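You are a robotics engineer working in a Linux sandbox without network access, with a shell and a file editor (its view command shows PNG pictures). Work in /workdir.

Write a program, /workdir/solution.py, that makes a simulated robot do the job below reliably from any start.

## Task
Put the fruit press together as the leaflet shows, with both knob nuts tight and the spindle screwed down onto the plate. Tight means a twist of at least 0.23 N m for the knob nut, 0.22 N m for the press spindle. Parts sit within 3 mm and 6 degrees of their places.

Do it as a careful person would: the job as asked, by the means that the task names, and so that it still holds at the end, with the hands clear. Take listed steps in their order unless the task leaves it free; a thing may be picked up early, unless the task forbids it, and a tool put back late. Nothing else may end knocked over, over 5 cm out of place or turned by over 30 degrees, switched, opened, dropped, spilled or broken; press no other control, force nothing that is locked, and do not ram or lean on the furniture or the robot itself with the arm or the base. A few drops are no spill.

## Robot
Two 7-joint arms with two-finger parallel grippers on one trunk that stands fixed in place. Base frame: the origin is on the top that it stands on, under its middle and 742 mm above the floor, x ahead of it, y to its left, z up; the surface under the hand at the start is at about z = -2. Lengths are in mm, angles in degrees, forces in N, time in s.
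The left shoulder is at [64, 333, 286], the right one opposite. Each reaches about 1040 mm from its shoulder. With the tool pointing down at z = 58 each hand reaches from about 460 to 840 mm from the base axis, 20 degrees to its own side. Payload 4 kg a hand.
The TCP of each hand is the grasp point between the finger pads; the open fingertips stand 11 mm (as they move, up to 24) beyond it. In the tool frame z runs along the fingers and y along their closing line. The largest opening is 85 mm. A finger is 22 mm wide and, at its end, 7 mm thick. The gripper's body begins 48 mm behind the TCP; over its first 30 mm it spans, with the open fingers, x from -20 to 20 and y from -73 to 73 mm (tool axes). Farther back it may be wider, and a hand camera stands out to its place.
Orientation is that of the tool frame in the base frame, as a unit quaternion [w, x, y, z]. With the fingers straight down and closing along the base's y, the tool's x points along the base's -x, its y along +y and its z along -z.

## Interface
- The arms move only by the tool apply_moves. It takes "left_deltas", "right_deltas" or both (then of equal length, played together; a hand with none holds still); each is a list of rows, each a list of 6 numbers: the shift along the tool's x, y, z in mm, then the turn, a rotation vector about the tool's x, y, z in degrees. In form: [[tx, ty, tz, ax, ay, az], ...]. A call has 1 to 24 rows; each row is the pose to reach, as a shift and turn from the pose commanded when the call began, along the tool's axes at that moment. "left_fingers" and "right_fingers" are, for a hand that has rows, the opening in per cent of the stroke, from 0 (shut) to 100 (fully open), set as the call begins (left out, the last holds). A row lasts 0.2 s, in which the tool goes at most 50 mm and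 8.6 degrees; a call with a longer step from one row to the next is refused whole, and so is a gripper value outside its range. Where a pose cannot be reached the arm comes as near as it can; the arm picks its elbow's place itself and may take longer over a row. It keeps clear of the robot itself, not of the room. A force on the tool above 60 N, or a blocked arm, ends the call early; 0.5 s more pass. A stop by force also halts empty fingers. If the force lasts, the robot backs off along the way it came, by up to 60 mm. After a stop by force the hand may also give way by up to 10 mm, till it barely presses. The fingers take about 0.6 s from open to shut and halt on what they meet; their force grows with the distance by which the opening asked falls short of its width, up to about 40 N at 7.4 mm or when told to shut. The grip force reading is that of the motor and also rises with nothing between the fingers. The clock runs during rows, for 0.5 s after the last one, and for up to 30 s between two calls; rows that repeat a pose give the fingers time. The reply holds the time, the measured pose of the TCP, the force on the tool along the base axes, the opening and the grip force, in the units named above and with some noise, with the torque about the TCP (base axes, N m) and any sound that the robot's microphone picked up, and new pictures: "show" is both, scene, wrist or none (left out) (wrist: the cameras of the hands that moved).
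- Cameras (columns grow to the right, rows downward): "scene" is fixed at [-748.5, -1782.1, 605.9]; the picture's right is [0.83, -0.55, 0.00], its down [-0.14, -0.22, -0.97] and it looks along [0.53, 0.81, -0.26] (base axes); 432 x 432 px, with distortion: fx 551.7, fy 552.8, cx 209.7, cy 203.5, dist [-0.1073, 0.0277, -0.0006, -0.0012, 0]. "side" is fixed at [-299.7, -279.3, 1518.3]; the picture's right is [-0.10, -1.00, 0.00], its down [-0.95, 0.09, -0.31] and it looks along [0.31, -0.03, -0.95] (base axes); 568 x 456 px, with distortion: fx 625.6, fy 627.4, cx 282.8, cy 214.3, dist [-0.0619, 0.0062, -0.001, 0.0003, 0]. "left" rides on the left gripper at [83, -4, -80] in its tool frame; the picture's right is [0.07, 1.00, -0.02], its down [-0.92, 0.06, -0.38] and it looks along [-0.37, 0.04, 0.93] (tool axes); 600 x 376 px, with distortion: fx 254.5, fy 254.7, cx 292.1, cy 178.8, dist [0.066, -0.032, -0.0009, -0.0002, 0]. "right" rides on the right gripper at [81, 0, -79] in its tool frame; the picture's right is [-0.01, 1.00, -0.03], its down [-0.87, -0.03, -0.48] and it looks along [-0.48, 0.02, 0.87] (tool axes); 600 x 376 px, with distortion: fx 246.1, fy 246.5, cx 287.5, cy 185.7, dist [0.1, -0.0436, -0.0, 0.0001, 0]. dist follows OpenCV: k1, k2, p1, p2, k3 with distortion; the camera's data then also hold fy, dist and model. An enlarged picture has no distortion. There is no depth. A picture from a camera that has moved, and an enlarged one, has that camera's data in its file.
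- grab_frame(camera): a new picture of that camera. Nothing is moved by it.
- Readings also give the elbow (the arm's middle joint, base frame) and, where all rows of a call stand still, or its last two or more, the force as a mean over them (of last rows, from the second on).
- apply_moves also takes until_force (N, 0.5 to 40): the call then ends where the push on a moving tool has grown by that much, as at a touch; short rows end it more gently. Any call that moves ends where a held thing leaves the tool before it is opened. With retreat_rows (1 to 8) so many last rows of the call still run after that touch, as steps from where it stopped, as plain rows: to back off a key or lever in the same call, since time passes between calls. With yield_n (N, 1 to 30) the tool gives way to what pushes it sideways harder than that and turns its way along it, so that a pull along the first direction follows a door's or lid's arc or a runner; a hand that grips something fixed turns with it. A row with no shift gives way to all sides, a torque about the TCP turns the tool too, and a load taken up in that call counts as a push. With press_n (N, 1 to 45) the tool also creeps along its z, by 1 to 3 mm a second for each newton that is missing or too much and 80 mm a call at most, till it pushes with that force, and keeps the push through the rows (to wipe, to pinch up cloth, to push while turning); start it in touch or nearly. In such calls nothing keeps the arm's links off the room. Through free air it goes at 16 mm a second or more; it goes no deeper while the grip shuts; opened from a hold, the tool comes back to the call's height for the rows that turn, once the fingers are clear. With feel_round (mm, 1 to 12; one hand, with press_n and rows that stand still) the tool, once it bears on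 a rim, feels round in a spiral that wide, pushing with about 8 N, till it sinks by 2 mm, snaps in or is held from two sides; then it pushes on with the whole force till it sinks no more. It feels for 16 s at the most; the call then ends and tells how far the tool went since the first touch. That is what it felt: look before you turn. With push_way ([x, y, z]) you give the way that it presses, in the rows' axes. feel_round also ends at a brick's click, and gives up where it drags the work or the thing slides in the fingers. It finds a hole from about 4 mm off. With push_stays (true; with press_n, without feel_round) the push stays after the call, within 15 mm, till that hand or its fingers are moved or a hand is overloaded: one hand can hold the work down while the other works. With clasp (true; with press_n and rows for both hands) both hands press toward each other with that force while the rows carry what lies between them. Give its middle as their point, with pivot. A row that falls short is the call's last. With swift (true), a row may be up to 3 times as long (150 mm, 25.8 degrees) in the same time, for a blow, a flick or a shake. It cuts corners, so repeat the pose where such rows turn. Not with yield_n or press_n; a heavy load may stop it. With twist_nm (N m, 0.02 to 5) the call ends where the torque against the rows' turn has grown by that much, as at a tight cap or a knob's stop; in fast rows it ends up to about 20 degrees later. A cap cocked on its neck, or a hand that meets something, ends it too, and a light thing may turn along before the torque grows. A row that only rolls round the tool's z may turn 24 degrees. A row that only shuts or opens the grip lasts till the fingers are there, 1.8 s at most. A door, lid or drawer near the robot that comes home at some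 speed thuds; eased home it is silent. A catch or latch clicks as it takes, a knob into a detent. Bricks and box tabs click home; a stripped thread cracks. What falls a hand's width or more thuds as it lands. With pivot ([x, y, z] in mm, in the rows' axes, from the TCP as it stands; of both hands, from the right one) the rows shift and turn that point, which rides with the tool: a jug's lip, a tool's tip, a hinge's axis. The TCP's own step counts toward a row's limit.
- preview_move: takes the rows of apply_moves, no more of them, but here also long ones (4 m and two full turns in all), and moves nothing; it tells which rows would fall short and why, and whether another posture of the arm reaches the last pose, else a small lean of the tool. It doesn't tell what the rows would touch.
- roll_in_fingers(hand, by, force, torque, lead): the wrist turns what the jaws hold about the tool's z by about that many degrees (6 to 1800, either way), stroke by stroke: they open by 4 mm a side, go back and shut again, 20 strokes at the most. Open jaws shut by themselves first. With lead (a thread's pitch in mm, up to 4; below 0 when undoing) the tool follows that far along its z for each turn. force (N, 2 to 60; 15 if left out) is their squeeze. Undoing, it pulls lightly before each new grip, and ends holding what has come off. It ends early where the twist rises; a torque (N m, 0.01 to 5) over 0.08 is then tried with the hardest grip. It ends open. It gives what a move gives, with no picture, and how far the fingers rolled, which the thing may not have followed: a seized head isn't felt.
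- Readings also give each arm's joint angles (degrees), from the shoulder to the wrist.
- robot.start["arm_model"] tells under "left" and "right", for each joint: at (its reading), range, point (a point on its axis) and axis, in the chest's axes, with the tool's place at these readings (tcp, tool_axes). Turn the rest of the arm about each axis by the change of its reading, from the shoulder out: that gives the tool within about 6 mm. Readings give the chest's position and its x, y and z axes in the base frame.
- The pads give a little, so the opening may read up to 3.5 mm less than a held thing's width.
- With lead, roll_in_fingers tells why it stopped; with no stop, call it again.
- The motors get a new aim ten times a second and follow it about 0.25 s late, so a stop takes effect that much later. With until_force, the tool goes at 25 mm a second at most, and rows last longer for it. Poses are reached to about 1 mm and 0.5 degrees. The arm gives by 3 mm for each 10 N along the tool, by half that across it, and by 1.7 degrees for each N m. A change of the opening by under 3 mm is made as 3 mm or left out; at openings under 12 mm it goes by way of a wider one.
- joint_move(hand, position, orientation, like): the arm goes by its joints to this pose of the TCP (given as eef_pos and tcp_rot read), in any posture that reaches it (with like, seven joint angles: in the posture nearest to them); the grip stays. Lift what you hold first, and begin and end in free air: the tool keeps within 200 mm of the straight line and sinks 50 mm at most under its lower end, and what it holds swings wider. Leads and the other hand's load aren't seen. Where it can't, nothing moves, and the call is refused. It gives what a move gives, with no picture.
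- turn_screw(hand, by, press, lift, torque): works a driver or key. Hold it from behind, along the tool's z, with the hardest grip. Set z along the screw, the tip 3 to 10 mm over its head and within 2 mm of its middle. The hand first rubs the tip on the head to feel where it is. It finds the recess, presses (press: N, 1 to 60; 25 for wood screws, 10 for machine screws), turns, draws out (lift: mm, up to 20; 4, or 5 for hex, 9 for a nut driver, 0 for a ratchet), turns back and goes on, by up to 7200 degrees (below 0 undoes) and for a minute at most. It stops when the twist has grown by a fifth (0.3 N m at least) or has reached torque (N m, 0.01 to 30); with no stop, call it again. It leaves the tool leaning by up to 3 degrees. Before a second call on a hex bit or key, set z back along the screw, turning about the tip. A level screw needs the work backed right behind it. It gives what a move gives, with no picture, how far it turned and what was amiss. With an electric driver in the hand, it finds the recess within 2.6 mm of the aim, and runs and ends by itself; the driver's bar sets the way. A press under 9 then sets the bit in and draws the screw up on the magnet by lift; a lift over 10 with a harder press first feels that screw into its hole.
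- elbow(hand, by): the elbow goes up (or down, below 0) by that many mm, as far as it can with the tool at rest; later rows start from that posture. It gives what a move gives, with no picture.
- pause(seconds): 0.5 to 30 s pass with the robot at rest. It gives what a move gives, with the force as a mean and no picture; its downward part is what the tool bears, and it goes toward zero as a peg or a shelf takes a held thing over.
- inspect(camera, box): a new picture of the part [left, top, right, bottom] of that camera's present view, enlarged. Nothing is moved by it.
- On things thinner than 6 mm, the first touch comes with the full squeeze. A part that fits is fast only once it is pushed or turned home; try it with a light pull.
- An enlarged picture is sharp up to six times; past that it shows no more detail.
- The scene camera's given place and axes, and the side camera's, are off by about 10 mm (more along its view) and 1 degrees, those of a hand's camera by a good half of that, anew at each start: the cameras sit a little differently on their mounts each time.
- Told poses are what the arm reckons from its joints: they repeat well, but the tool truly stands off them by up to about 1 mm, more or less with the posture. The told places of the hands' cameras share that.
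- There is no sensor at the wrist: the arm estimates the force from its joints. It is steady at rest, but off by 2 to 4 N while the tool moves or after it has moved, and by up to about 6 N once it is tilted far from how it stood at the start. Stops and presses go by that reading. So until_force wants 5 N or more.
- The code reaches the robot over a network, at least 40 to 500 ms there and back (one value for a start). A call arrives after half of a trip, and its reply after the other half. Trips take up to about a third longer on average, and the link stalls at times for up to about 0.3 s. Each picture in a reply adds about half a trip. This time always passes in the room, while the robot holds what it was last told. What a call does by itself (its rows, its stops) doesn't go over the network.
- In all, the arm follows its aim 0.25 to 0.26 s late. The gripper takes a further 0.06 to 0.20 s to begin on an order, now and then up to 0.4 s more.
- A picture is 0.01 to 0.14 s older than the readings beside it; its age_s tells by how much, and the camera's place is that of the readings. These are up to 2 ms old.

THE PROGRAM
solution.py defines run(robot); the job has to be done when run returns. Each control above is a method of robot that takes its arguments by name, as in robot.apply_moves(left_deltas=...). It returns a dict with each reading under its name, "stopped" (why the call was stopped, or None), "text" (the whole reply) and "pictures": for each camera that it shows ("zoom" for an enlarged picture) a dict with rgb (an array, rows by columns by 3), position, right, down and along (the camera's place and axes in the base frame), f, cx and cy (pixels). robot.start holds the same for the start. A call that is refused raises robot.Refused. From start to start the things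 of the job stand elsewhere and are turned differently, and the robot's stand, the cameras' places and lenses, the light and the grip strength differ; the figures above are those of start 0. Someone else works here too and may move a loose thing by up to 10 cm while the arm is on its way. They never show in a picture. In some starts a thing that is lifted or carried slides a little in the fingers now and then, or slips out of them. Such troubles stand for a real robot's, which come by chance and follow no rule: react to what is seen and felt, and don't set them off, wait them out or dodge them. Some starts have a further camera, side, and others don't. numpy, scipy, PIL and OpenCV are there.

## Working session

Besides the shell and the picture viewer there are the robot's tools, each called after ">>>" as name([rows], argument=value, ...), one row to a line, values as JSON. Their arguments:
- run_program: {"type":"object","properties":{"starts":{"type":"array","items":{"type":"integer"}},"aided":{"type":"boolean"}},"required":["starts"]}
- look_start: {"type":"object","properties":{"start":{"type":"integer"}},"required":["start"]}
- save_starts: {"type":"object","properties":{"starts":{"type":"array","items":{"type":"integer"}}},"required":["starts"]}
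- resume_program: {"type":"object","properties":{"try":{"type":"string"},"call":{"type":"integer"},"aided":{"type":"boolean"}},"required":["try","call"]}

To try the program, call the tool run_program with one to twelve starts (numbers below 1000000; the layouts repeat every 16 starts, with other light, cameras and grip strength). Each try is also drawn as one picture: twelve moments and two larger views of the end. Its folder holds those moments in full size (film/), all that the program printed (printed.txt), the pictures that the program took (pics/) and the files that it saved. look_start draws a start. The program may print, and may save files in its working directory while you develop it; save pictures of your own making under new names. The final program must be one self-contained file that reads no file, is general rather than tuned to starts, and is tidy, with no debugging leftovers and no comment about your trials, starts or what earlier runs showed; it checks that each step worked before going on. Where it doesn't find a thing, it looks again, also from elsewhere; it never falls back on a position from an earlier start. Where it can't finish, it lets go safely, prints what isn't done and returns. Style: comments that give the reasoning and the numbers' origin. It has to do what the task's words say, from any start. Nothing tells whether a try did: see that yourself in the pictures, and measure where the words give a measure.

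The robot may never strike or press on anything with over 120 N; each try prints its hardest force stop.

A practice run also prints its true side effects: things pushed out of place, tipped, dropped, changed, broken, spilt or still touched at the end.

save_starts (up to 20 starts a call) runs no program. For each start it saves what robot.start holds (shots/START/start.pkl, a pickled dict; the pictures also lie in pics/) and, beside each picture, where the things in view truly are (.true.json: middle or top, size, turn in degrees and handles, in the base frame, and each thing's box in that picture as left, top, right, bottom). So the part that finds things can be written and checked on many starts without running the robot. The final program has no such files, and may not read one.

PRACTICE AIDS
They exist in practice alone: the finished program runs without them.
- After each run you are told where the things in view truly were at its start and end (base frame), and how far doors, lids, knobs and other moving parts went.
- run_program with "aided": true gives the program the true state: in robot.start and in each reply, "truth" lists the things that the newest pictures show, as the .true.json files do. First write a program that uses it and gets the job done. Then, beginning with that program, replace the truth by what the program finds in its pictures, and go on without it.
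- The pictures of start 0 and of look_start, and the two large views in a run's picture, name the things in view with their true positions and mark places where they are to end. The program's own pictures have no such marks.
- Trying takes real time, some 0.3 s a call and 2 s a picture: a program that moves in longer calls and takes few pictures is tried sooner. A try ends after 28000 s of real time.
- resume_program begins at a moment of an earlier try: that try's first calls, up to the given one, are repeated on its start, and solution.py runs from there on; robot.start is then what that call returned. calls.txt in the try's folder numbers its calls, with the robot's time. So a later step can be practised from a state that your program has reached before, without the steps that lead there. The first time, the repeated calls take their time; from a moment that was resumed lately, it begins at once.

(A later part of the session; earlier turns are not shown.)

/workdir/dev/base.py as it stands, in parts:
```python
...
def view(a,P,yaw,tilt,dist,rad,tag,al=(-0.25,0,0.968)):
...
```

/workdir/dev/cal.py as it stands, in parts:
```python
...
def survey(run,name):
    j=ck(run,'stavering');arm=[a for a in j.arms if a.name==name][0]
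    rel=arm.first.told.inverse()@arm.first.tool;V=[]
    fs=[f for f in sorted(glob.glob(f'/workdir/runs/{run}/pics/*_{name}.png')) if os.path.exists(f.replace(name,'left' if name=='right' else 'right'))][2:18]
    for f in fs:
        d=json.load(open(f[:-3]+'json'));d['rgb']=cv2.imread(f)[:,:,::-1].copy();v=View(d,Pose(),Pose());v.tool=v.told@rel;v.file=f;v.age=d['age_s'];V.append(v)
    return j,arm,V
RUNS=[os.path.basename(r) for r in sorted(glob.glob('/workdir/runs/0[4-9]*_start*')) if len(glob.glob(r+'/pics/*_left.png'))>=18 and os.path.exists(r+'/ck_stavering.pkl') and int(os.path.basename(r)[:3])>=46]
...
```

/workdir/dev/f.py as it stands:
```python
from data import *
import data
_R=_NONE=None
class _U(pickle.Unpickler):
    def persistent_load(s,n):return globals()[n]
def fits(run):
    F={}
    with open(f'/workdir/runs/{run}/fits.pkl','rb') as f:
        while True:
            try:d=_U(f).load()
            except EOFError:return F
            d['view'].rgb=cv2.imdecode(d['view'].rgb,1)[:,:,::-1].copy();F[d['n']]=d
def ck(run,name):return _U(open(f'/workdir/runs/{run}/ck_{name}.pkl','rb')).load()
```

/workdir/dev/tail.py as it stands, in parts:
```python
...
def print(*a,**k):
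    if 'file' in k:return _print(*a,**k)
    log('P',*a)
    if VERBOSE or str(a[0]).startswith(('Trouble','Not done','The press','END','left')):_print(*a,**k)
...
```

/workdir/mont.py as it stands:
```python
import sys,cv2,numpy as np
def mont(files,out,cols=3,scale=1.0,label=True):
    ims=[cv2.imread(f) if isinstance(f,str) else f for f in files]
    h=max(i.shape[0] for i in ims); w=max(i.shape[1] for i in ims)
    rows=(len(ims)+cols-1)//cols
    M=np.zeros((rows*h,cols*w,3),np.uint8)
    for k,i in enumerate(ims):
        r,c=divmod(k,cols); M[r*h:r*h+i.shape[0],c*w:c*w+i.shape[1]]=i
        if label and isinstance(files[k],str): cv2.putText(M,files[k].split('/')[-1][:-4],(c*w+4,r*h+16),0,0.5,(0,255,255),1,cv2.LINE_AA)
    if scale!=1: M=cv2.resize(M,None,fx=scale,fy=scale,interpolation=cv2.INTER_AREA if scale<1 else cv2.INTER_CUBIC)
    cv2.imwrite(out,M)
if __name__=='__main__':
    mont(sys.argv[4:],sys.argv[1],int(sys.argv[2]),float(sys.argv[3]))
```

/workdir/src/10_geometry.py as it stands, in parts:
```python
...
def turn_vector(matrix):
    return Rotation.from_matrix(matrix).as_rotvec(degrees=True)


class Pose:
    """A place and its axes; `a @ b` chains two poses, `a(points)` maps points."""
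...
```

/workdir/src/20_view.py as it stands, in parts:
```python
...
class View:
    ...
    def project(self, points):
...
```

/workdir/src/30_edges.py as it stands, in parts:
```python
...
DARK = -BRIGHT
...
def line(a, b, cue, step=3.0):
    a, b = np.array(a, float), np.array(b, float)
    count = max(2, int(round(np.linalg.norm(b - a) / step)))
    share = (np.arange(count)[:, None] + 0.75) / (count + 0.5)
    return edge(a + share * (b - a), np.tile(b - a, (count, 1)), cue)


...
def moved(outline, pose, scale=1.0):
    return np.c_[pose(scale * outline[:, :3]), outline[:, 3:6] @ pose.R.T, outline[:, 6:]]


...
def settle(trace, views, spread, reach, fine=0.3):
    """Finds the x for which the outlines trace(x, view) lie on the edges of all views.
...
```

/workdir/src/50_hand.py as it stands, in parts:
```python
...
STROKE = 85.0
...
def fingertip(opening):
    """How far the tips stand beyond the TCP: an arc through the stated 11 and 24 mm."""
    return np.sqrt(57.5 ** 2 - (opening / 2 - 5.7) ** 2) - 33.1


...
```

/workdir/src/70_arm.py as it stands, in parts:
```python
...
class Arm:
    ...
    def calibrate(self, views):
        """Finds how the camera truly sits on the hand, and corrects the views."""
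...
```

```bash
cd /workdir && awk '/STEP stave 4/{f=1} f' runs/069_start32/log.txt | grep -v "apply . (6, \[.\{3,5\}, .\{3,5\}, .\{3,5\}, 0.0, 0.0" | cut -c1-200 | head -64
```

```text
[181 380s] STEP stave 4
[181 380s] TAKE stave [ 119.58 -590.42   -1.34] right cost 9.0 grip [  0.93  -3.66 108.27] yaw -90 tilt -16
[182 383s]     apply r (3, [-19.0, 0.3, -42.2, 0.0, 0.0, 0.0])  -> [282.2, -336.0, 248.7] F [-0.6, 0.7, -0.6] Tz -0.01 op 20.4 0.1 q3 -1.1 q7 -1.4  
[183 386s]     joint r   -> [249.5, -484.1, 246.3] F [0.9, 2.3, 0.2] Tz 0.11 op 20.4 0.0 q3 0.3 q7 -18.9  
[184 388s]     joint r   -> [117.3, -593.6, 249.1] F [0.7, -0.4, 1.1] Tz 0.0 op 20.4 0.0 q3 5.2 q7 -36.4  
[185 390s]     apply r (7, [19.9, 0.0, 69.2, 0.0, 0.0, 0.0]) {'right_fingers': 23.8} -> [117.5, -593.6, 176.5] F [-0.1, 1.2, 1.8] Tz 0.1 op 20.4 0.0 q3 2.8 q7 -33.2  
[186 390s]   fit 50 stave  0.87 225 x [-0.52  0.29  0.55  0.    0.    0.68] at [ 119.39 -589.86   -0.78] yaw -41.3 lean 0.0  TRUE-fit [0.4, 1.8, 3.1] tilt 0
[187 393s]     apply r (8, [8.4, 0.5, 30.3, -0.2, 0.0, -0.7]) {'until_force': 12} -> [117.9, -593.0, 145.3] F [0.5, 1.4, 2.0] Tz 0.04 op 20.4 0.0 q3 2.8 q7 -30.8  
[188 393s]   fit 51 stave  0.84 226 x [-0.18 -0.36  0.54  0.    0.   -0.23] at [ 119.02 -590.01   -0.24] yaw -41.5 lean 0.0  TRUE-fit [0.8, 2.0, 2.5] tilt 0
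[189 395s]     apply r (9, [10.7, 0.2, 35.9, 0.1, 0.0, 0.2]) {'until_force': 12} -> [117.5, -593.0, 107.8] F [0.1, 0.0, 2.4] Tz 0.15 op 20.4 0.1 q3 2.5 q7 -28.0  
[190 397s]     apply r (4, [0.0, 0.0, 0.0, 0.0, 0.0, 0.0]) {'right_fingers': 0.0} -> [117.5, -593.0, 107.9] F [0.1, 0.0, 2.6] Tz 0.15 op 9.5 35.2 q3 2.5 q7 -28.0  
[191 399s]     apply r (7, [-16.5, 0.0, -57.7, 0.0, 0.0, 0.0])  -> [117.1, -593.2, 167.9] F [0.1, 1.1, 0.1] Tz -0.22 op 6.8 34.4 q3 4.2 q7 -31.7  
[192 399s]   fit 52 stave HELD 0.21 191 x [ 0.04  1.42 -1.58 -0.11 -1.6  -0.05] at [ 117.89 -593.22   58.23] yaw -41.6 lean 1.6  TRUE-fit [-8.1, 13.0, -17.9] tilt 16
[193 399s]   fit 53 stave HELD 0.26 190 x [-0.33 -2.57  0.61 -0.09  0.26 -0.12] at [ 111.28 -594.72   55.51] yaw -41.6 lean 2.8 (27 guesses) TRUE-fit [-2.2, 13.7, -15.2] tilt 16
[194 402s]     apply r (7, [-45.5, 0.0, -158.7, 0.0, 0.0, 0.0])  -> [116.9, -593.5, 333.5] F [-0.7, -0.4, -0.8] Tz 0.02 op 6.8 33.5 q3 6.6 q7 -39.4  
[195 406s]     joint r   -> [248.1, -428.8, 330.3] F [-1.4, -0.3, -0.9] Tz -0.11 op 6.8 34.2 q3 2.5 q7 4.4  
[196 409s]     joint r   -> [232.6, -280.8, 332.8] F [-0.2, -2.1, 0.7] Tz -0.02 op 6.8 34.3 q3 0.7 q7 47.7  
[197 412s]     apply r (13, [44.1, -0.4, 151.8, 0.0, 0.0, 0.0])  -> [232.4, -281.1, 175.0] F [-0.2, -0.4, 0.7] Tz 0.12 op 6.8 34.3 q3 -0.2 q7 38.9  
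[198 412s]   fit 54 stave HELD 0.29 190 x [-0.    1.13  0.17 -0.22  1.98 -0.07] at [ 232.39 -287.72   67.07] yaw 176.6 lean 2.1  TRUE-fit [12.8, -3.4, -19.7] tilt 16
[199 412s]   fit 55 stave HELD 0.38 191 x [ 0.01  1.31  0.32  0.62 -2.25 -0.11] at [ 231.77 -271.74   57.64] yaw 176.6 lean 5.2 (27 guesses) TRUE-fit [13.0, -12.5, -11.1] tilt 16
[200 415s]     apply r (5, [5.9, -0.0, 20.2, 0.0, 0.0, 0.0])  -> [232.2, -281.1, 153.9] F [0.0, -1.0, 1.3] Tz 0.15 op 6.8 34.3 q3 -0.3 q7 36.8  
[201 415s]   fit 56 stave ring  0.60 142 x [-2.53  2.55  0.6   0.    0.    0.2 ] at [ 278.69 -284.15   21.17] yaw -3.1 lean 0.0  TRUE-fit [-0.9, -2.3, 1.2] tilt 0
[202 415s]   fit 57 stave HELD 0.08 191 x [ 0.01  1.63  0.49  0.38 -0.29 -0.03] at [ 230.91 -283.89   46.25] yaw 176.8 lean 0.3  TRUE-fit [13.8, -5.0, -20.0] tilt 16
[203 415s]   fit 58 stave HELD 0.44 191 x [-0.08  1.2  -0.12  0.78  0.85 -0.14] at [ 230.77 -281.85   40.64] yaw 176.7 lean 1.1 (27 guesses) TRUE-fit [13.5, -8.2, -14.4] tilt 16
[204 415s]   fit 59 stave HELD 0.27 220 x [ 1.47 -0.54  0.74  0.31  0.6   0.07] at [ 230.78 -281.42   41.36] yaw 176.8 lean 1.8  TRUE-fit [13.2, -9.1, -15.1] tilt 16
[205 417s]     apply r (7, [5.7, -0.0, 19.7, 0.0, 0.0, 0.0]) {'until_force': 12} -> [231.2, -281.0, 146.6] F [-1.0, -1.9, 3.9] Tz -0.04 op 6.8 34.0 q3 -0.4 q7 35.6 stopped in row 6 (right hand): the f
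[206 419s]     apply r (4, [-6.5, -1.0, -11.1, -0.9, 1.4, -0.0])  -> [231.1, -283.2, 158.5] F [0.1, -0.3, -1.1] Tz -0.06 op 6.8 34.3 q3 -0.1 q7 38.5  
[207 419s]   fit 60 stave ring  0.59 160 x [ 0.25 -0.35  0.58  0.    0.    0.65] at [ 278.92 -284.51   21.75] yaw -2.4 lean 0.0  TRUE-fit [-0.1, -3.1, 0.6] tilt 0
[208 419s]   fit 61 stave HELD 0.43 225 x [ 0.03  0.31 -0.04 -0.21 -0.62  0.  ] at [ 231.3  -279.77   46.01] yaw 176.8 lean 0.5  TRUE-fit [14.6, -9.9, -15.7] tilt 17
[209 419s]   fit 62 stave HELD 0.39 225 x [ 0.28  0.25 -0.12 -0.18 -0.44  0.01] at [ 231.31 -279.84   45.9 ] yaw 176.8 lean 0.3 (27 guesses) TRUE-fit [13.6, -10.0, -15.6] tilt 17
[210 422s]     apply r (6, [-2.0, -0.3, -0.2, -0.1, 0.0, -0.5])  -> [230.0, -285.6, 159.2] F [0.3, 0.8, 0.9] Tz 0.16 op 6.8 33.5 q3 -0.2 q7 39.2  
[211 423s]     apply r (6, [-0.2, 0.5, -0.2, -0.0, 0.0, -0.2])  -> [230.8, -285.9, 159.5] F [1.2, -0.9, 0.5] Tz 0.1 op 6.8 34.2 q3 -0.2 q7 39.7  
[212 425s]     apply r (9, [6.5, -0.6, 24.8, 0.0, 0.0, 0.0]) {'until_force': 12} -> [230.5, -285.9, 147.2] F [0.1, -0.2, 2.3] Tz 0.14 op 6.8 34.1 q3 -0.2 q7 38.2 stopped in row 7 (right hand): the for
[213 427s]     apply r (4, [-2.2, 0.2, -12.2, -0.1, -0.6, 0.1])  -> [231.7, -284.7, 159.6] F [0.1, -0.1, -0.4] Tz -0.1 op 6.5 33.3 q3 -0.8 q7 38.3  
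[214 427s]   fit 63 stave ring  0.58 152 x [ 0.13 -0.04  0.06  0.    0.    0.1 ] at [ 279.04 -284.56   21.81] yaw -2.3 lean 0.0  TRUE-fit [-0.2, -3.0, 0.5] tilt 0
[215 427s]   fit 64 stave HELD 0.35 221 x [ 0.04  0.21 -1.38  0.24 -1.5  -0.03] at [ 231.42 -279.91   45.88] yaw 177.6 lean 1.4  TRUE-fit [14.4, -10.9, -15.6] tilt 17
[216 427s]   fit 65 stave HELD 0.44 221 x [ 0.1   0.11 -1.26  0.33 -0.66  0.01] at [ 231.08 -286.44   35.65] yaw 177.6 lean 2.5 (27 guesses) TRUE-fit [14.5, -8.0, -5.3] tilt 17
[217 430s]     apply r (6, [0.5, -0.7, -0.2, -0.0, 0.0, -0.0])  -> [230.2, -284.7, 159.0] F [-0.4, 0.0, 1.2] Tz 0.12 op 6.5 34.0 q3 -1.0 q7 38.0  
[218 431s]     apply r (6, [0.6, 0.4, -0.6, -0.0, 0.0, -0.0])  -> [230.7, -284.0, 159.3] F [-0.4, 0.2, 0.4] Tz 0.27 op 6.5 34.1 q3 -1.1 q7 38.0  
[219 433s]     apply r (9, [6.7, -0.5, 24.4, 0.0, 0.0, 0.0]) {'until_force': 12} -> [230.8, -283.2, 147.4] F [-0.8, -0.4, 2.5] Tz 0.16 op 6.5 33.5 q3 -1.2 q7 36.4 stopped in row 7 (right hand): the fo
[220 435s]     apply r (4, [-5.0, 0.1, -11.3, 0.0, 0.1, -0.0])  -> [230.2, -285.3, 159.8] F [-1.5, -0.3, -1.6] Tz -0.09 op 6.5 33.3 q3 -1.2 q7 38.2  
[221 435s]   fit 66 stave ring  0.59 160 x [-0.01 -0.05 -0.11  0.    0.    0.14] at [ 279.03 -284.61   21.7 ] yaw -2.2 lean 0.0  TRUE-fit [-0.2, -3.0, 0.6] tilt 0
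[222 435s]   fit 67 stave HELD 0.35 220 x [ 0.05 -0.17 -2.   -0.34 -1.68 -0.09] at [ 231.33 -280.24   45.49] yaw 177.5 lean 1.6  TRUE-fit [13.0, -10.4, -15.2] tilt 16
[223 435s]   fit 68 stave HELD 0.45 221 x [ 0.32 -0.33 -2.43 -0.23  0.07  0.02] at [ 231.12 -284.15   39.66] yaw 177.7 lean 3.2 (27 guesses) TRUE-fit [12.9, -11.0, -9.3] tilt 16
[224 437s]     apply r (6, [-0.3, 0.3, 0.3, -0.0, 0.0, -0.1])  -> [231.0, -285.8, 159.5] F [-1.3, -0.2, -0.1] Tz 0.13 op 6.5 33.2 q3 -1.2 q7 38.4  
[225 439s]     apply r (9, [6.8, -0.5, 24.7, 0.0, 0.0, 0.0]) {'until_force': 12} -> [230.4, -285.7, 147.9] F [-0.2, -1.1, 2.6] Tz 0.01 op 6.0 33.7 q3 -1.3 q7 36.7 stopped in row 7 (right hand): the fo
[226 441s]     apply r (3, [-2.6, 0.4, -11.4, -0.0, 0.1, -0.2])  -> [231.2, -285.4, 159.4] F [0.9, -0.1, 0.4] Tz -0.09 op 6.0 33.2 q3 -1.4 q7 38.3  
[227 441s]   fit 69 stave ring  0.62 162 x [ 0.12 -0.15  0.08  0.    0.    0.28] at [ 279.14 -284.76   21.78] yaw -1.9 lean 0.0  TRUE-fit [-0.3, -2.9, 0.6] tilt 0
[228 441s]   fit 70 stave HELD 0.35 221 x [ 0.03  0.03 -0.55  0.05 -1.84 -0.01] at [ 231.45 -280.05   46.57] yaw 177.6 lean 1.7  TRUE-fit [13.5, -11.5, -17.3] tilt 16
[229 441s]   fit 71 stave HELD 0.43 249 x [-0.68  0.4   0.95  0.06  0.38  0.13] at [ 230.81 -285.73   37.64] yaw 177.8 lean 3.5 (27 guesses) TRUE-fit [14.0, -10.7, -8.3] tilt 16
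[230 443s]     apply r (6, [0.0, -0.8, -0.2, -0.1, 0.0, -0.3])  -> [230.3, -285.3, 158.9] F [0.4, -1.2, 1.4] Tz 0.05 op 6.0 33.4 q3 -1.6 q7 38.5  
[231 445s]     apply r (6, [-0.7, -0.6, -0.3, 0.0, -0.0, 0.0])  -> [229.4, -286.1, 159.4] F [0.9, 0.3, 0.2] Tz 0.12 op 6.0 33.6 q3 -1.7 q7 38.6  
[232 447s]     apply r (9, [6.8, -0.5, 24.6, 0.0, 0.0, 0.0]) {'until_force': 12} -> [229.5, -285.5, 148.2] F [-1.3, -0.6, 2.1] Tz 0.08 op 6.0 33.1 q3 -1.8 q7 36.9 stopped in row 7 (right hand): the fo
[233 448s]     apply r (3, [-3.0, 1.5, -11.0, 0.3, -0.3, -0.1])  -> [230.9, -286.2, 158.9] F [1.3, -0.2, -1.3] Tz -0.06 op 5.6 32.3 q3 -1.6 q7 39.7  
[234 448s]   fit 72 stave ring  0.61 159 x [-0.21 -0.29 -0.02  0.    0.    0.15] at [ 278.93 -285.04   21.76] yaw -1.8 lean 0.0  TRUE-fit [-0.1, -2.6, 0.6] tilt 0
[235 448s]   fit 73 stave HELD 0.37 221 x [ 0.05 -0.46 -0.12 -0.15 -1.71  0.09] at [ 231.14 -280.44   46.5 ] yaw 178.2 lean 1.9  TRUE-fit [12.7, -10.8, -18.2] tilt 15
[236 448s]   fit 74 stave HELD 0.46 221 x [ 1.13  0.08 -3.61 -0.38 -1.5  -0.02] at [ 230.73 -288.86   32.63] yaw 178.1 lean 1.3 (27 guesses) TRUE-fit [13.2, -5.5, -4.3] tilt 15
[237 451s]     apply r (6, [-0.2, 0.8, -0.4, -0.0, 0.0, -0.0])  -> [232.2, -286.2, 159.1] F [0.3, -2.7, 1.0] Tz 0.23 op 5.6 32.9 q3 -1.6 q7 39.9  
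[238 453s]     apply r (9, [6.7, -0.5, 24.3, -0.0, 0.0, 0.0]) {'until_force': 12} -> [231.5, -286.2, 149.3] F [-1.0, 0.5, 1.9] Tz 0.08 op 5.6 32.6 q3 -1.6 q7 38.6 stopped in row 7 (right hand): the fo
[239 454s]     apply r (3, [-2.5, -0.9, -10.0, -0.4, -0.2, 0.0])  -> [231.6, -286.3, 159.1] F [0.7, -1.0, 0.4] Tz -0.1 op 5.6 32.5 q3 -2.0 q7 38.6  
[240 454s]   fit 75 stave ring  0.59 157 x [ 0.21 -0.07 -0.01  0.    0.    0.22] at [ 279.14 -285.12   21.75] yaw -1.6 lean 0.0  TRUE-fit [-0.3, -2.6, 0.6] tilt 0
[241 454s]   fit 76 stave HELD 0.38 221 x [ 0.03  0.03 -0.61  0.35 -1.9  -0.03] at [ 231.33 -280.99   46.21] yaw 178.1 lean 1.7  TRUE-fit [13.4, -11.5, -17.9] tilt 15
[242 454s]   fit 77 stave HELD 0.49 221 x [ 0.37  0.44 -0.92  0.15 -1.2  -0.12] at [ 231.3  -280.7    46.34] yaw 178.0 lean 4.0 (27 guesses) TRUE-fit [13.7, -9.6, -17.9] tilt 15
[243 454s]   fit 78 stave HELD 0.21 216 x [-0.25  0.35 -0.38 -0.12 -0.1  -0.34] at [ 231.22 -280.77   45.98] yaw 177.7 lean 4.1  TRUE-fit [13.9, -9.5, -17.6] tilt 15
```

```bash
cd /workdir && grep "fit \|pin \|studs\|TAKE\|Trouble" runs/069_start32/log.txt | sed 's/ x \[.*\] at/ at/' | cut -c1-150 | head -62; python3 mont.py v/a.png 3 0.5 runs/069_start32/f0{51,52,56}.jpg
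```

```text
[34 115s]   fit 1 press base  0.71 380 at [ 278.98 -290.93   -5.64] yaw -2.4 lean 0.0  
[40 131s]   pin 3 post's stud [0.92 0.1 ] at [ 273.42 -384.22  182.31]
[46 146s]   pin 5 post's stud [0.96 0.82] at [ 281.24 -193.34  182.25]
[46 146s] P studs [ 273.42 -384.22  182.31] [ 281.24 -193.34  182.25] 0.9273644812619972 -6.756323725224832 0.9346909846305278
[46 146s] TAKE stave ring [ 190.   -768.     -5.05] right cost 12.2 grip [-0.    8.35 30.62] yaw -90 tilt 10
[52 169s]   fit 6 stave ring  0.94 253 at [ 189.56 -768.31   -2.01] yaw -1.6 lean 0.0  TRUE-fit [-0.8, 2.6, 0.3] tilt 0
[54 172s]   fit 7 stave ring  0.02 238 at [ 190.   -768.51   -2.01] yaw -1.5 lean 0.0  TRUE-fit [-66.2, 35.8, 0.3] tilt 0
[59 179s]   fit 8 stave ring  0.99 274 at [ 122.77 -734.86   -2.64] yaw -1.5 lean 0.0  TRUE-fit [1.0, 2.1, 1.0] tilt 0
[59 179s] P Trouble with the stave ring: the stave ring had to be looked for
[61 184s] TAKE stave ring [ 122.77 -734.86   -2.64] right cost 17.8 grip [-0.    2.78 30.62] yaw -90 tilt 10
[65 192s]   fit 9 stave ring  0.95 244 at [ 124.05 -735.61   -1.52] yaw -1.4 lean 0.0  TRUE-fit [-0.2, 2.9, -0.1] tilt 0
[67 194s]   fit 10 stave ring  0.96 230 at [ 123.87 -735.94   -1.26] yaw -1.4 lean 0.0  TRUE-fit [-0.1, 3.2, -0.4] tilt 0
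[71 201s]   fit 11 stave ring HELD 0.90 194 at [ 124.29 -736.85   54.01] yaw -2.0 lean 0.1  TRUE-fit [-0.5, 3.2, -0.7] tilt 0
[76 213s]   fit 12 stave ring HELD 0.86 193 at [ 276.46 -288.77   51.14] yaw -2.5 lean 2.2  TRUE-fit [-0.7, 2.8, -0.8] tilt 3
[77 213s]   fit 13 stave ring HELD 0.63 205 at [ 276.65 -288.82   50.79] yaw -2.2 lean 2.6  TRUE-fit [0.2, 2.7, -0.5] tilt 3
[79 215s]   fit 14 stave ring HELD 0.88 207 at [ 277.57 -288.5    40.91] yaw -2.6 lean 0.0  TRUE-fit [-0.8, 3.0, -0.6] tilt 0
[82 218s]   fit 15 stave ring HELD 0.44 207 at [ 277.02 -287.5    41.6 ] yaw -2.1 lean 2.8  TRUE-fit [-0.2, 3.4, -0.2] tilt 9
[83 218s]   fit 16 stave ring HELD 0.91 207 at [ 277.14 -285.62   41.86] yaw -2.3 lean 8.5 (27 guesses) TRUE-fit [-0.3, 2.6, -0.3] tilt 9
[84 218s]   fit 17 stave ring HELD 0.64 196 at [ 277.11 -285.47   41.74] yaw -1.9 lean 9.0  TRUE-fit [-0.3, 2.5, -0.2] tilt 9
[90 229s]   fit 18 stave ring HELD 0.46 196 at [ 277.   -290.18   23.01] yaw -1.8 lean 5.5  TRUE-fit [-0.2, 1.5, -0.6] tilt 0
[91 229s]   fit 19 stave ring HELD 0.94 196 at [ 277.   -291.7    22.42] yaw -2.4 lean 0.5 (27 guesses) TRUE-fit [-0.2, 2.2, -0.1] tilt 0
[92 229s]   fit 20 stave ring HELD 0.56 208 at [ 276.83 -291.89   22.4 ] yaw -2.6 lean 0.3  TRUE-fit [0.0, 2.4, -0.1] tilt 0
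[100 243s]   fit 21 stave ring  0.96 261 at [ 278.24 -289.44   22.1 ] yaw -2.6 lean 0.0  TRUE-fit [-0.4, 2.9, 0.2] tilt 0
[100 243s] TAKE stave [ 143.45 -487.12   -1.34] right cost 11.2 grip [  0.93   3.66 108.27] yaw 90 tilt -16
[105 256s]   fit 22 stave  0.91 115 at [ 141.14 -485.5    -1.26] yaw 139.1 lean 0.0  TRUE-fit [0.1, 1.6, 3.5] tilt 0
[107 258s]   fit 23 stave  0.70 128 at [ 141.47 -485.04   -0.92] yaw 139.2 lean 0.0  TRUE-fit [-0.2, 1.1, 3.2] tilt 0
[111 265s]   fit 24 stave HELD 0.62 145 at [ 141.79 -485.15   59.88] yaw 139.5 lean 0.1  TRUE-fit [-0.4, 0.2, 1.4] tilt 0
[112 265s]   fit 25 stave HELD 0.81 145 at [ 139.72 -487.39   60.97] yaw 139.2 lean 0.2 (27 guesses) TRUE-fit [1.7, 3.3, 0.3] tilt 0
[113 265s]   fit 26 stave HELD 0.53 144 at [ 140.03 -486.99   60.79] yaw 139.1 lean 0.3  TRUE-fit [1.4, 2.9, 0.5] tilt 0
[118 278s]   fit 27 stave HELD 0.87 167 at [ 326.6  -292.05   68.34] yaw -2.7 lean 0.4  TRUE-fit [-0.3, -2.0, 0.9] tilt 0
[120 280s]   fit 28 stave ring  0.99 256 at [ 278.05 -283.94   21.35] yaw -2.7 lean 0.0  TRUE-fit [-0.2, -2.6, 1.0] tilt 0
[121 280s]   fit 29 stave HELD 0.81 168 at [ 326.51 -290.86   47.2 ] yaw -2.6 lean 0.3  TRUE-fit [-0.5, -2.7, 1.1] tilt 0
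[126 288s]   fit 30 stave HELD 0.86 143 at [ 325.74 -286.02   26.27] yaw -2.7 lean 0.1  TRUE-fit [0.2, -2.9, 1.0] tilt 0
[129 292s]   fit 31 stave  0.91 170 at [ 326.01 -285.87   25.87] yaw -2.9 lean 0.0  TRUE-fit [-1.0, -3.0, 1.4] tilt 0
[129 292s] TAKE stave [  88.55 -624.88   -1.34] right cost 15.8 grip [  0.93  -7.03 106.77] yaw -90 tilt -32
[134 305s]   fit 32 stave  0.85 221 at [  88.89 -625.02   -0.73] yaw -41.3 lean 0.0  TRUE-fit [0.9, 1.0, 3.0] tilt 0
[136 307s]   fit 33 stave  0.89 222 at [  88.91 -625.22   -0.57] yaw -42.0 lean 0.0  TRUE-fit [0.9, 1.2, 2.9] tilt 0
[140 314s]   fit 34 stave HELD 0.76 211 at [  88.96 -623.86   59.96] yaw -42.5 lean 0.6  TRUE-fit [0.5, 1.3, 1.4] tilt 1
[141 314s]   fit 35 stave HELD 0.81 218 at [  88.53 -623.91   60.13] yaw -42.5 lean 0.8 (27 guesses) TRUE-fit [1.1, 1.7, 1.2] tilt 1
[146 326s]   fit 36 stave HELD 0.93 208 at [ 280.38 -235.38   67.24] yaw 87.3 lean 0.2  TRUE-fit [-1.4, -0.6, 2.0] tilt 1
[148 328s]   fit 37 stave ring  0.89 149 at [ 280.17 -286.71   20.53] yaw -2.9 lean 0.0  TRUE-fit [-3.4, 0.2, 1.8] tilt 0
[149 328s]   fit 38 stave HELD 0.80 231 at [ 280.8  -235.43   46.92] yaw 87.2 lean 0.1  TRUE-fit [-1.8, -0.5, 2.4] tilt 1
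[153 334s]   fit 39 stave HELD 0.79 182 at [ 282.93 -238.69   25.04] yaw 87.1 lean 0.6  TRUE-fit [-2.5, -0.3, 2.2] tilt 1
[154 334s]   fit 40 stave HELD 0.80 190 at [ 282.97 -238.7    25.31] yaw 87.1 lean 0.4 (27 guesses) TRUE-fit [-2.7, -0.3, 2.0] tilt 1
[157 339s]   fit 41 stave  0.83 234 at [ 283.17 -238.52   25.22] yaw 87.6 lean 0.0  TRUE-fit [-3.3, -0.4, 2.1] tilt 0
[157 339s] TAKE stave [  50.37 -590.5    -1.34] right cost 11.4 grip [  0.93   5.4  107.64] yaw 90 tilt -24
[162 351s]   fit 42 stave  0.88 170 at [  49.53 -590.82   -0.84] yaw 139.5 lean 0.0  TRUE-fit [0.7, 1.9, 3.1] tilt 0
[164 353s]   fit 43 stave  0.85 171 at [  49.35 -590.79   -0.3 ] yaw 139.6 lean 0.0  TRUE-fit [0.9, 1.9, 2.6] tilt 0
[168 360s]   fit 44 stave HELD 0.89 166 at [  48.68 -591.48   59.62] yaw 140.0 lean 0.3  TRUE-fit [0.6, 1.3, 1.7] tilt 0
[173 371s]   fit 45 stave HELD 0.87 168 at [ 277.59 -335.33   66.91] yaw -93.0 lean 0.3  TRUE-fit [-1.4, 0.1, 1.4] tilt 0
[175 373s]   fit 46 stave ring  0.82 164 at [ 281.07 -286.84   20.57] yaw -3.3 lean 0.0  TRUE-fit [-3.2, 0.4, 1.8] tilt 0
[176 373s]   fit 47 stave HELD 0.85 171 at [ 278.54 -335.02   45.54] yaw -93.0 lean 0.5  TRUE-fit [-2.0, -0.3, 1.7] tilt 0
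[178 376s]   fit 48 stave HELD 0.87 139 at [ 278.73 -334.88   25.29] yaw -93.1 lean 0.8  TRUE-fit [-1.9, -0.4, 2.0] tilt 0
[181 380s]   fit 49 stave  0.93 170 at [ 278.71 -334.77   25.19] yaw -93.4 lean 0.0  TRUE-fit [-2.5, -0.3, 2.1] tilt 0
[181 380s] TAKE stave [ 119.58 -590.42   -1.34] right cost 9.0 grip [  0.93  -3.66 108.27] yaw -90 tilt -16
[186 390s]   fit 50 stave  0.87 225 at [ 119.39 -589.86   -0.78] yaw -41.3 lean 0.0  TRUE-fit [0.4, 1.8, 3.1] tilt 0
[188 393s]   fit 51 stave  0.84 226 at [ 119.02 -590.01   -0.24] yaw -41.5 lean 0.0  TRUE-fit [0.8, 2.0, 2.5] tilt 0
[192 399s]   fit 52 stave HELD 0.21 191 at [ 117.89 -593.22   58.23] yaw -41.6 lean 1.6  TRUE-fit [-8.1, 13.0, -17.9] tilt 16
[193 399s]   fit 53 stave HELD 0.26 190 at [ 111.28 -594.72   55.51] yaw -41.6 lean 2.8 (27 guesses) TRUE-fit [-2.2, 13.7, -15.2] tilt 16
[198 412s]   fit 54 stave HELD 0.29 190 at [ 232.39 -287.72   67.07] yaw 176.6 lean 2.1  TRUE-fit [12.8, -3.4, -19.7] tilt 16
[199 412s]   fit 55 stave HELD 0.38 191 at [ 231.77 -271.74   57.64] yaw 176.6 lean 5.2 (27 guesses) TRUE-fit [13.0, -12.5, -11.1] tilt 16
[201 415s]   fit 56 stave ring  0.60 142 at [ 278.69 -284.15   21.17] yaw -3.1 lean 0.0  TRUE-fit [-0.9, -2.3, 1.2] tilt 0
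```

View /workdir/v/a.png

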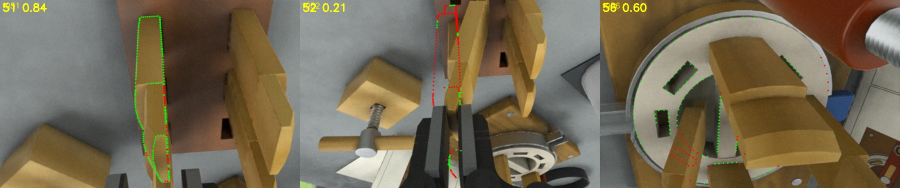

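```bash
cd /workdir && cat src/20_view.py; sed -n 1,53p src/50_hand.py; cat dev/cal.py
```

```text
# ------------------------------------------------------------------------------ pictures

class View:
    """A hand camera's picture. `mount` is the correction to the camera's told pose."""

    def __init__(self, picture, mount, tool):
        self.rgb = np.asarray(picture["rgb"], np.uint8)
        axes = np.array([picture["right"], picture["down"], picture["along"]], float).T
        self.told = Pose(picture["position"], Rotation.from_matrix(axes).as_matrix())
        self.eye = self.told @ mount
        self.tool = tool
        self.f = np.array([picture["f"], picture.get("fy", picture["f"])], float)
        # cx and cy count from the picture's corner, array indices from a pixel's middle.
        self.centre = np.array([picture["cx"], picture["cy"]], float) - 0.5
        self.dist = np.array(picture.get("dist", np.zeros(5)), float)
        self.size = np.array(self.rgb.shape[1::-1])

    def project(self, points):
        v = (np.asarray(points, float) - self.eye.p) @ self.eye.R
        n = v[..., :2] / np.maximum(v[..., 2:], 1.0)
        if self.dist.any():
            k1, k2, p1, p2, _ = self.dist
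            x, y = np.clip(n[..., 0], -2, 2), np.clip(n[..., 1], -2, 2)
            r2 = np.minimum(x * x + y * y, 3.0)  # the polynomial folds back outside the picture
            n = n * (1 + k1 * r2 + k2 * r2 * r2)[..., None] + np.stack(
                [2 * p1 * x * y + p2 * (r2 + 2 * x * x), p1 * (r2 + 2 * y * y) + 2 * p2 * x * y], -1)
        return n * self.f + self.centre

    def contains(self, pixels, border=0.0):
        return ((pixels >= border) & (pixels <= self.size - 1 - border)).all(-1)

    def rays(self, pixels):
        """Unit directions of pixels, in the camera's own axes."""
        matrix = np.array([[self.f[0], 0, self.centre[0]], [0, self.f[1], self.centre[1]], [0, 0, 1]])
        flat = cv2.undistortPoints(np.reshape(pixels, (-1, 1, 2)).astype(float), matrix, self.dist)
        return unit(np.c_[flat[:, 0], np.ones(len(flat))])

    def colours(self, pixels):
        """The colours at a two-dimensional array of pixels."""
        return cv2.remap(self.rgb.astype(np.float32), pixels.astype(np.float32), None,
                         cv2.INTER_LINEAR, borderMode=cv2.BORDER_REPLICATE)

    def fingers(self):
        """Mask of the open fingers, from their stated size with 10 mm to spare."""
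        mask = np.zeros(self.rgb.shape[:2], np.uint8)
        for side in (-1, 1):
            corners = [(x, side * y, z) for x in (-21, 21) for y, z in ((33, 21), (66, 21), (0, -45), (95, -45))]
            hull = cv2.convexHull(self.project(self.tool(corners)).astype(np.int32))
            cv2.fillConvexPoly(mask, hull, 1)
        return mask


def calibrate(views):
    """The mount correction under which rays to the same landmarks meet best."""
    sift = cv2.SIFT_create(nfeatures=900, contrastThreshold=0.02, enable_precise_upscale=True)
    marks = []
    for view in views:
        points, looks = sift.detectAndCompute(cv2.cvtColor(view.rgb, cv2.COLOR_RGB2GRAY), 1 - view.fingers())
        if len(points) >= 10:
            marks.append((view, view.rays(np.array([k.pt for k in points])), looks))

    def gaps(mount, pair):
        """The angle (mrad) by which each two rays miss one plane, and whether they converge."""
        first, second, a, b = pair
        first, second = first.told @ mount, second.told @ mount
        a, b, base = a @ first.R.T, b @ second.R.T, second.p - first.p
        na, nb = np.cross(base, a), np.cross(base, b)
        return 1000 * (na * b).sum(1) / np.sqrt((na * na + nb * nb).sum(1)), (a - b) @ base > 0

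    pairs = []
    for i, (first, a, looks_a) in enumerate(marks):
        for second, b, looks_b in marks[:i]:
            found = np.array([(m.queryIdx, m.trainIdx) for m, n in cv2.BFMatcher().knnMatch(looks_a, looks_b, k=2)
                              if m.distance < 0.8 * n.distance], int).reshape(-1, 2)
            gap, ahead = gaps(Pose(), (first, second, a[found[:, 0]], b[found[:, 1]]))
            found = found[ahead & (np.abs(gap) < 60)]  # the told mount explains no larger miss
            if len(found) >= 8 and np.linalg.norm(first.told.p - second.told.p) > 30:
                pairs.append((first, second, a[found[:, 0]], b[found[:, 1]]))

    def misses(x):
        mount = Pose(x[:3], turn(*x[3:]))
        return np.concatenate([gaps(mount, pair)[0] for pair in pairs] + [x / 10])

    x = np.zeros(6)
    for softness in (10, 3, 1):  # one pixel is about 4 mrad
        x = least_squares(misses, x, loss="cauchy", f_scale=softness, xtol=1e-4).x
    return Pose(x[:3], turn(*x[3:]))


# ------------------------------------------------------------------------------ the hand

STROKE = 85.0


def hand_axes(yaw, tilt=0.0):
    """Fingers down and the camera on the side `yaw`; a tilt above zero raises the camera.

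    The tilt is about the closing line, so the pads stay parallel to upright faces."""
    return turn(z=yaw) @ np.diag([1.0, -1.0, -1.0]) @ turn(y=tilt)


def fingertip(opening):
    """How far the tips stand beyond the TCP: an arc through the stated 11 and 24 mm."""
    return np.sqrt(57.5 ** 2 - (opening / 2 - 5.7) ** 2) - 33.1


def beads(a, b, radius, xs=(0,)):
    """Overlapping spheres (x, y, z, radius) from a to b, repeated at each offset in xs."""
    count = 2 + int(np.linalg.norm(np.subtract(b, a)) / (1.3 * radius))
    return [(p[0] + x, p[1], p[2], radius) for p in np.linspace(a, b, count) for x in xs]


@lru_cache(maxsize=None)
def finger_spheres(opening):
    """The fingers in the tool's frame, as one hand's camera shows those of the other."""
    y, z = opening / 2, fingertip(opening)
    finger = np.array(beads((0, y + 3.7, z - 3.5), (0, y + 3.7, z - 35), 3.9, (-7.3, 0, 7.3))  # pad
                      + beads((0, y + 9, z - 11), (0, y + 9, z - 35), 5, (-3, 3))  # its backing
                      + beads((0, y + 7.5, z - 44), (0, 13, -78), 6.5, (-13, 0, 13))  # inner link
                      + beads((0, y + 14, z - 46), (0, y + 25, z - 51), 6.5, (-7, 7))  # knuckle
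                      + beads((0, y + 25, z - 51), (0, 56 + y / 7, -64 - y / 2), 8, (-3, 3)))  # outer link
    return np.vstack([finger, finger * (1, -1, 1, 1)])


PALM = np.array(beads((0, -22, -70), (0, 22, -70), 21) + beads((0, -22, -90), (0, 22, -90), 21)
                + beads((0, 0, -130), (0, 0, -310), 45)  # coupling and wrist
                + beads((80, -6, -98), (80, 6, -98), 19) + beads((52, -4, -112), (52, 4, -112), 13)  # camera
                + beads((-42, -6, -97), (-42, 6, -97), 14)  # the box opposite it
                + beads((55, -18, -178), (55, 18, -178), 28))  # the housing above it


def fingertip_offset(views):
    """By how much the open fingertips seem out of place, in the tool's frame.

    Far landmarks fix a camera's axes well, but its place only to a millimetre or two."""
    y, z = STROKE / 2 + 0.15, fingertip(STROKE)
    edges = np.array([[(-11, y, z - 30), (-11, y, z - 10)], [(-3, y, z), (9, y, z)],
                      [(11, y + 0.5, z), (11, y + 6.5, z)], [(11, y + 7.5, z - 2), (11, y + 7.5, z - 11)]])
    outline = np.vstack([line(b, a, DARK, 1) for a, b in edges] + [line(a, b, DARK, 1) for a, b in edges * (1, -1, 1)])
    return settle(lambda x, view: moved(outline, view.tool @ Pose(x)), views, (2, 2, 2), 4)[0]


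from f import *
def survey(run,name):
    j=ck(run,'stavering');arm=[a for a in j.arms if a.name==name][0]
    rel=arm.first.told.inverse()@arm.first.tool;V=[]
    fs=[f for f in sorted(glob.glob(f'/workdir/runs/{run}/pics/*_{name}.png')) if os.path.exists(f.replace(name,'left' if name=='right' else 'right'))][2:18]
    for f in fs:
        d=json.load(open(f[:-3]+'json'));d['rgb']=cv2.imread(f)[:,:,::-1].copy();v=View(d,Pose(),Pose());v.tool=v.told@rel;v.file=f;v.age=d['age_s'];V.append(v)
    return j,arm,V
RUNS=[os.path.basename(r) for r in sorted(glob.glob('/workdir/runs/0[4-9]*_start*')) if len(glob.glob(r+'/pics/*_left.png'))>=18 and os.path.exists(r+'/ck_stavering.pkl') and int(os.path.basename(r)[:3])>=46]
def allviews(run):
    W=[]
    for name in('left','right'):
        j,arm,V=survey(run,name)
        if arm is j.arms[0]:
            rel=arm.first.told.inverse()@arm.first.tool
            for f in [f for f in sorted(glob.glob(f'/workdir/runs/{run}/pics/*_{name}.png')) if f>V[-1].file][:3]:
                d=json.load(open(f[:-3]+'json'));d['rgb']=cv2.imread(f)[:,:,::-1].copy();v=View(d,Pose(),Pose());v.tool=v.told@rel;V.append(v)
        for v in V:v.eye=v.told@arm.mount
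        W+=V
    return j,W
BY={}
for r in RUNS:
    if r!='060_start19':BY[int(r.split('start')[1])%16]=r
```

```bash
cd /workdir && for r in runs/0{57,58,60,69}_start*; do echo -n "$(basename $r) "; grep "pin .*stud" $r/log.txt | sed 's/.*stud//; s/ at .*//' | tr '\n' ' '; echo; done; cd dev; python3 - <<'E'
from cal import *
for run in [r for r in RUNS if r[:3] in('060','069') and r!='060_start19']:
    j=ck(run,'stavering');o=[]
    for a in j.arms:
        _,arm,V=survey(run,a.name);m=calibrate(V);o.append(f'{a.name[0]} {m.p} {turn_vector(m.R)} tip {a.mount.p-m.p}')
    print(run,*o)
E
```

```text
057_start0  [0.69 0.77] x [ 0.37 -0.19  0.49  0.07  0.03]  [0.93 0.57] x [ 0.69 -0.02  0.38  0.13  0.12] 
057_start11  [0.87 0.93] x [ 0.29  0.96  1.24 -0.08  0.03]  [0.92 0.93] x [0.04 0.58 1.1  0.04 0.16] 
057_start13  [0.69 0.73] x [-0.11 -0.34  1.11 -0.01  0.09]  [0.63 0.93] x [ 0.11 -0.61  1.17  0.17  0.05] 
057_start15  [0.71 0.57] x [-0.12  0.42  0.94  0.03  0.06]  [0.93 0.8 ] x [0.08 0.69 0.99 0.03 0.14] 
057_start3  [0.86 0.8 ] x [ 1.6  -0.73  0.43 -0.07  0.09]  [0.84 0.82] x [ 1.1  -0.7   0.38 -0.02  0.  ] 
057_start4  [0.65 0.88] x [0.3  0.07 0.97 0.04 0.05]  [0.93 0.8 ] x [0.35 0.01 0.8  0.05 0.07] 
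057_start5  [0.93 0.62] x [ 0.24  0.32 -0.14  0.03 -0.  ]  [0.93 0.86] x [ 0.66  0.55 -0.14  0.03  0.08] 
058_start16  [0.93 0.93] x [0.46 0.54 0.56 0.07 0.01]  [0.72 0.93] x [0.63 0.63 0.5  0.07 0.09] 
058_start17  [0.93 0.9 ] x [-0.09 -0.08  0.86  0.29 -0.1 ]  [0.86 0.87] x [0.4  0.12 0.96 0.14 0.04] 
058_start20  [0.87 0.93] x [-0.25  0.19  1.82 -0.02  0.09]  [0.84 0.63] x [ 0.38 -0.15  1.93 -0.05  0.09] 
058_start22  [0.89 0.86] x [-0.28 -0.59  0.88  0.07  0.03]  [0.83 0.83] x [-0.01 -0.45  0.92 -0.12 -0.02] 
058_start24  [0.93 0.93] x [-1.15 -0.7   0.5  -0.06 -0.02]  [0.93 0.93] x [-1.28 -0.53  0.51 -0.11 -0.08] 
058_start25  [0.93 0.93] x [-0.1  -0.15  1.45  0.09  0.1 ]  [0.85 0.92] x [ 0.25 -0.74  1.69 -0.07  0.1 ] 
058_start28  [0.71 0.69] x [0.08 0.69 2.42 0.1  0.2 ]  [0.85 0.58] x [-0.9   0.84 -0.58  0.1   0.05] 
060_start18  [0.85 0.87] x [-0.01 -0.28 -3.73 -0.12  0.05]  [0.78 0.93] x [-0.   -0.09  5.94  0.05  0.1 ] 
060_start19  [0.96 0.89] x [ 1.21 -0.46 -4.27  0.08 -0.07]  [0.83 0.95] x [ 0.61 -0.12 -4.25  0.08 -0.03] 
060_start21  [0.86 0.94] x [-0.37  0.04  1.04  0.04  0.04]  [0.96 0.91] x [-0.16  0.46 -4.1   0.15  0.11] 
060_start23  [0.96 0.96] x [-0.17  0.05 -4.79 -0.   -0.1 ]  [0.96 0.96] x [-0.29  0.28  5.04  0.01  0.14] 
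060_start25  [0.96 0.96] x [-0.08 -0.43 -4.22  0.08 -0.05]  [0.95 0.96] x [ 0.05 -0.43  0.76 -0.06 -0.02] 
060_start27  [0.96 0.96] x [ 0.1   0.03 -4.36  0.08 -0.02]  [0.96 0.9 ] x [ 0.48 -0.03 -4.05 -0.02 -0.05] 
060_start28  [0.82 0.76] x [ 0.02  0.65 -2.47  0.09  0.04]  [0.95 0.72] x [ 1.1  -1.03  2.64  0.01  0.12] 
069_start26  [0.96 0.96] x [-0.54 -0.21 -4.4   0.02 -0.05]  [0.91 0.96] x [-0.34  0.04  5.45 -0.04  0.04] 
069_start29  [0.96 0.95] x [ 0.34 -0.27 -0.64  0.16 -0.09]  [0.93 0.73] x [ 0.46 -0.65  4.23  0.11  0.05] 
069_start30  [0.95 0.93] x [-0.1   0.04 -4.57 -0.04 -0.05]  [0.87 0.72] x [-0.11  0.55  0.35  0.06  0.05] 
069_start31  [0.92 0.92] x [-0.21 -0.07 -4.3  -0.09 -0.11]  [0.95 0.89] x [-0.47  0.65  5.44 -0.13 -0.03] 
069_start32  [0.92 0.1 ] x [-2.02  0.21 -2.75 -0.03  0.01]  [0.96 0.82] x [-1.72  1.39 -0.81  0.35  0.07] 
069_start33  [0.96 0.88] x [-0.02 -0.98 -4.33 -0.03 -0.03]  [0.95 0.96] x [ 0.16 -0.6  -4.12  0.14 -0.05] 
069_start36  [0.93 0.96] x [-0.98  0.5   6.75 -0.08  0.13]  [0.96 0.89] x [-0.73  0.46  1.85 -0.03  0.06] 
060_start18 l [ 2.39 -0.86 -0.61] [-0.86  0.27 -0.34] tip [ 0.61  0.31 -0.22] r [-6.71  1.27  8.84] [ 0.26  0.35 -0.37] tip [ 0.   -0.06 -0.6 ]
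060_start21 r [-2.16 -0.74  6.3 ] [ 0.3  -0.56  0.1 ] tip [0.08 0.17 0.17] l [-5.47  0.24 -3.98] [ 0.36  0.58 -0.23] tip [ 0.08 -0.01 -0.37]
060_start23 r [-8.85  7.62 11.37] [ 0.52 -0.23  0.59] tip [ 0.27 -0.01  0.02] l [-0.4  -0.66 -4.38] [ 0.09 -0.17 -0.18] tip [-0.1  -0.09  0.69]
060_start25 r [-1.83 -3.07 -8.63] [-0.13 -0.4   0.26] tip [ 0.16 -0.11 -0.45] l [-3.01 -2.15  6.76] [-0.92 -0.35 -0.3 ] tip [0.11 0.57 0.05]
060_start27 r [-2.23  1.79 -3.6 ] [-0.29 -0.31  0.05] tip [-0.15  0.08  0.29] l [ 3.68 -0.01 -8.4 ] [ 0.35  0.28 -0.33] tip [-0.06 -0.01  0.3 ]
060_start28 r [ 3.17 -0.85  1.34] [ 0.07 -0.11 -0.39] tip [ 0.29  0.51 -1.41] l [ 2.19 -2.15 10.87] [-0.49 -0.44 -0.01] tip [ 0.01  0.91 -1.87]
069_start26 r [ 0.75 -3.13 11.51] [-0.1  -0.38  0.07] tip [ 0.52  0.24 -0.53] l [ 0.55 -1.34  6.88] [-0.12  0.11  0.04] tip [ 0.25  0.8  -0.81]
069_start29 l [-0.05 -4.18  2.82] [ 0.25 -0.07 -0.3 ] tip [-0.17  0.7  -0.91] r [-2.87  3.36 -9.08] [-0.33 -0.13  0.17] tip [ 0.06  0.54 -0.86]
069_start30 r [-4.95  7.19 10.05] [-0.04  0.52 -0.48] tip [ 0.47 -0.18  0.24] l [-2.63 -3.18 -8.74] [0.14 0.14 0.09] tip [ 0.24  0.07 -0.13]
069_start31 r [-2.88 -3.18 -5.45] [-0.25 -0.36 -0.13] tip [ 0.3  -0.09  0.34] l [-1.55 -0.38  0.93] [-0.34  0.81 -0.02] tip [ 0.32 -0.01 -0.61]
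069_start32 r [ 1.27 -6.06 -0.15] [-0.08 -0.58 -0.38] tip [-0.28 -2.72 -0.97] l [-2.17 -5.33  5.06] [ 0.21 -0.08 -0.17] tip [ 0.03 -0.02 -0.24]
069_start33 l [ 1.91  2.18 -8.26] [ 0.14  0.36 -0.21] tip [0.4  0.89 0.04] r [-0.76  1.66 -0.09] [-0.19 -0.13  0.05] tip [ 0.26 -0.19  1.77]
069_start36 r [-2.28 -0.98 -3.61] [ 0.45  0.19 -0.43] tip [ 0.68 -0.34  0.87] l [-0.13  4.59  9.48] [ 0.1  -0.3   0.14] tip [-0.31  0.89 -1.  ]
```

```bash
cd /workdir/dev; cat > tip.py <<'E'
from cal import *
def outline():
    y, z = STROKE / 2 + 0.15, fingertip(STROKE)
    edges = np.array([[(-11, y, z - 30), (-11, y, z - 10)], [(-3, y, z), (9, y, z)],
                      [(11, y + 0.5, z), (11, y + 6.5, z)], [(11, y + 7.5, z - 2), (11, y + 7.5, z - 11)]])
    return np.vstack([line(b, a, DARK, 1) for a, b in edges] + [line(a, b, DARK, 1) for a, b in edges * (1, -1, 1)])
if __name__=='__main__':
  _,arm,V=survey(sys.argv[1],sys.argv[2]);m=calibrate(V)
  for v in V:v.eye=v.told@m
  O=outline();ims=[]
  x,s=settle(lambda x, view: moved(O, view.tool @ Pose(x)), V, (2, 2, 2), 4);print(x,np.nanmean(s))
  for reach in(3,2,1.5):
    x2,s=settle(lambda x, view: moved(O, view.tool @ Pose(x)), V, (2, 2, 2), reach);print(reach,x2,np.nanmean(s))
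  v=V[0];med=np.median([w.rgb for w in V],0).astype(np.uint8)
  P=v.project(v.tool(O[:,:3]));a,b=(P.min(0)-12).astype(int),(P.max(0)+12).astype(int)
  im=cv2.resize(med[a[1]:b[1],a[0]:b[0],::-1],None,fx=4,fy=4,interpolation=cv2.INTER_CUBIC);im=(255*(im/255)**0.6).astype(np.uint8)
  for d,c in((0*x,(0,255,0)),(x,(0,0,255))):
    for p in (v.project(v.tool(O[:,:3]+d))-a+0.5)*4-0.5:cv2.circle(im,tuple(np.round(p).astype(int).tolist()),1,c,-1)
  cv2.imwrite('/workdir/v/a.png',im)
E
python3 tip.py 069_start32 right
```

```text
[-3.39 -0.11 -0.2 ] 0.5614754098360656
3 [-3.39 -0.11 -0.2 ] 0.5614754098360656
2 [-3.39 -0.11 -0.2 ] 0.5635245901639344
1.5 [-1.18 -0.07 -0.17] 0.6025390625
```

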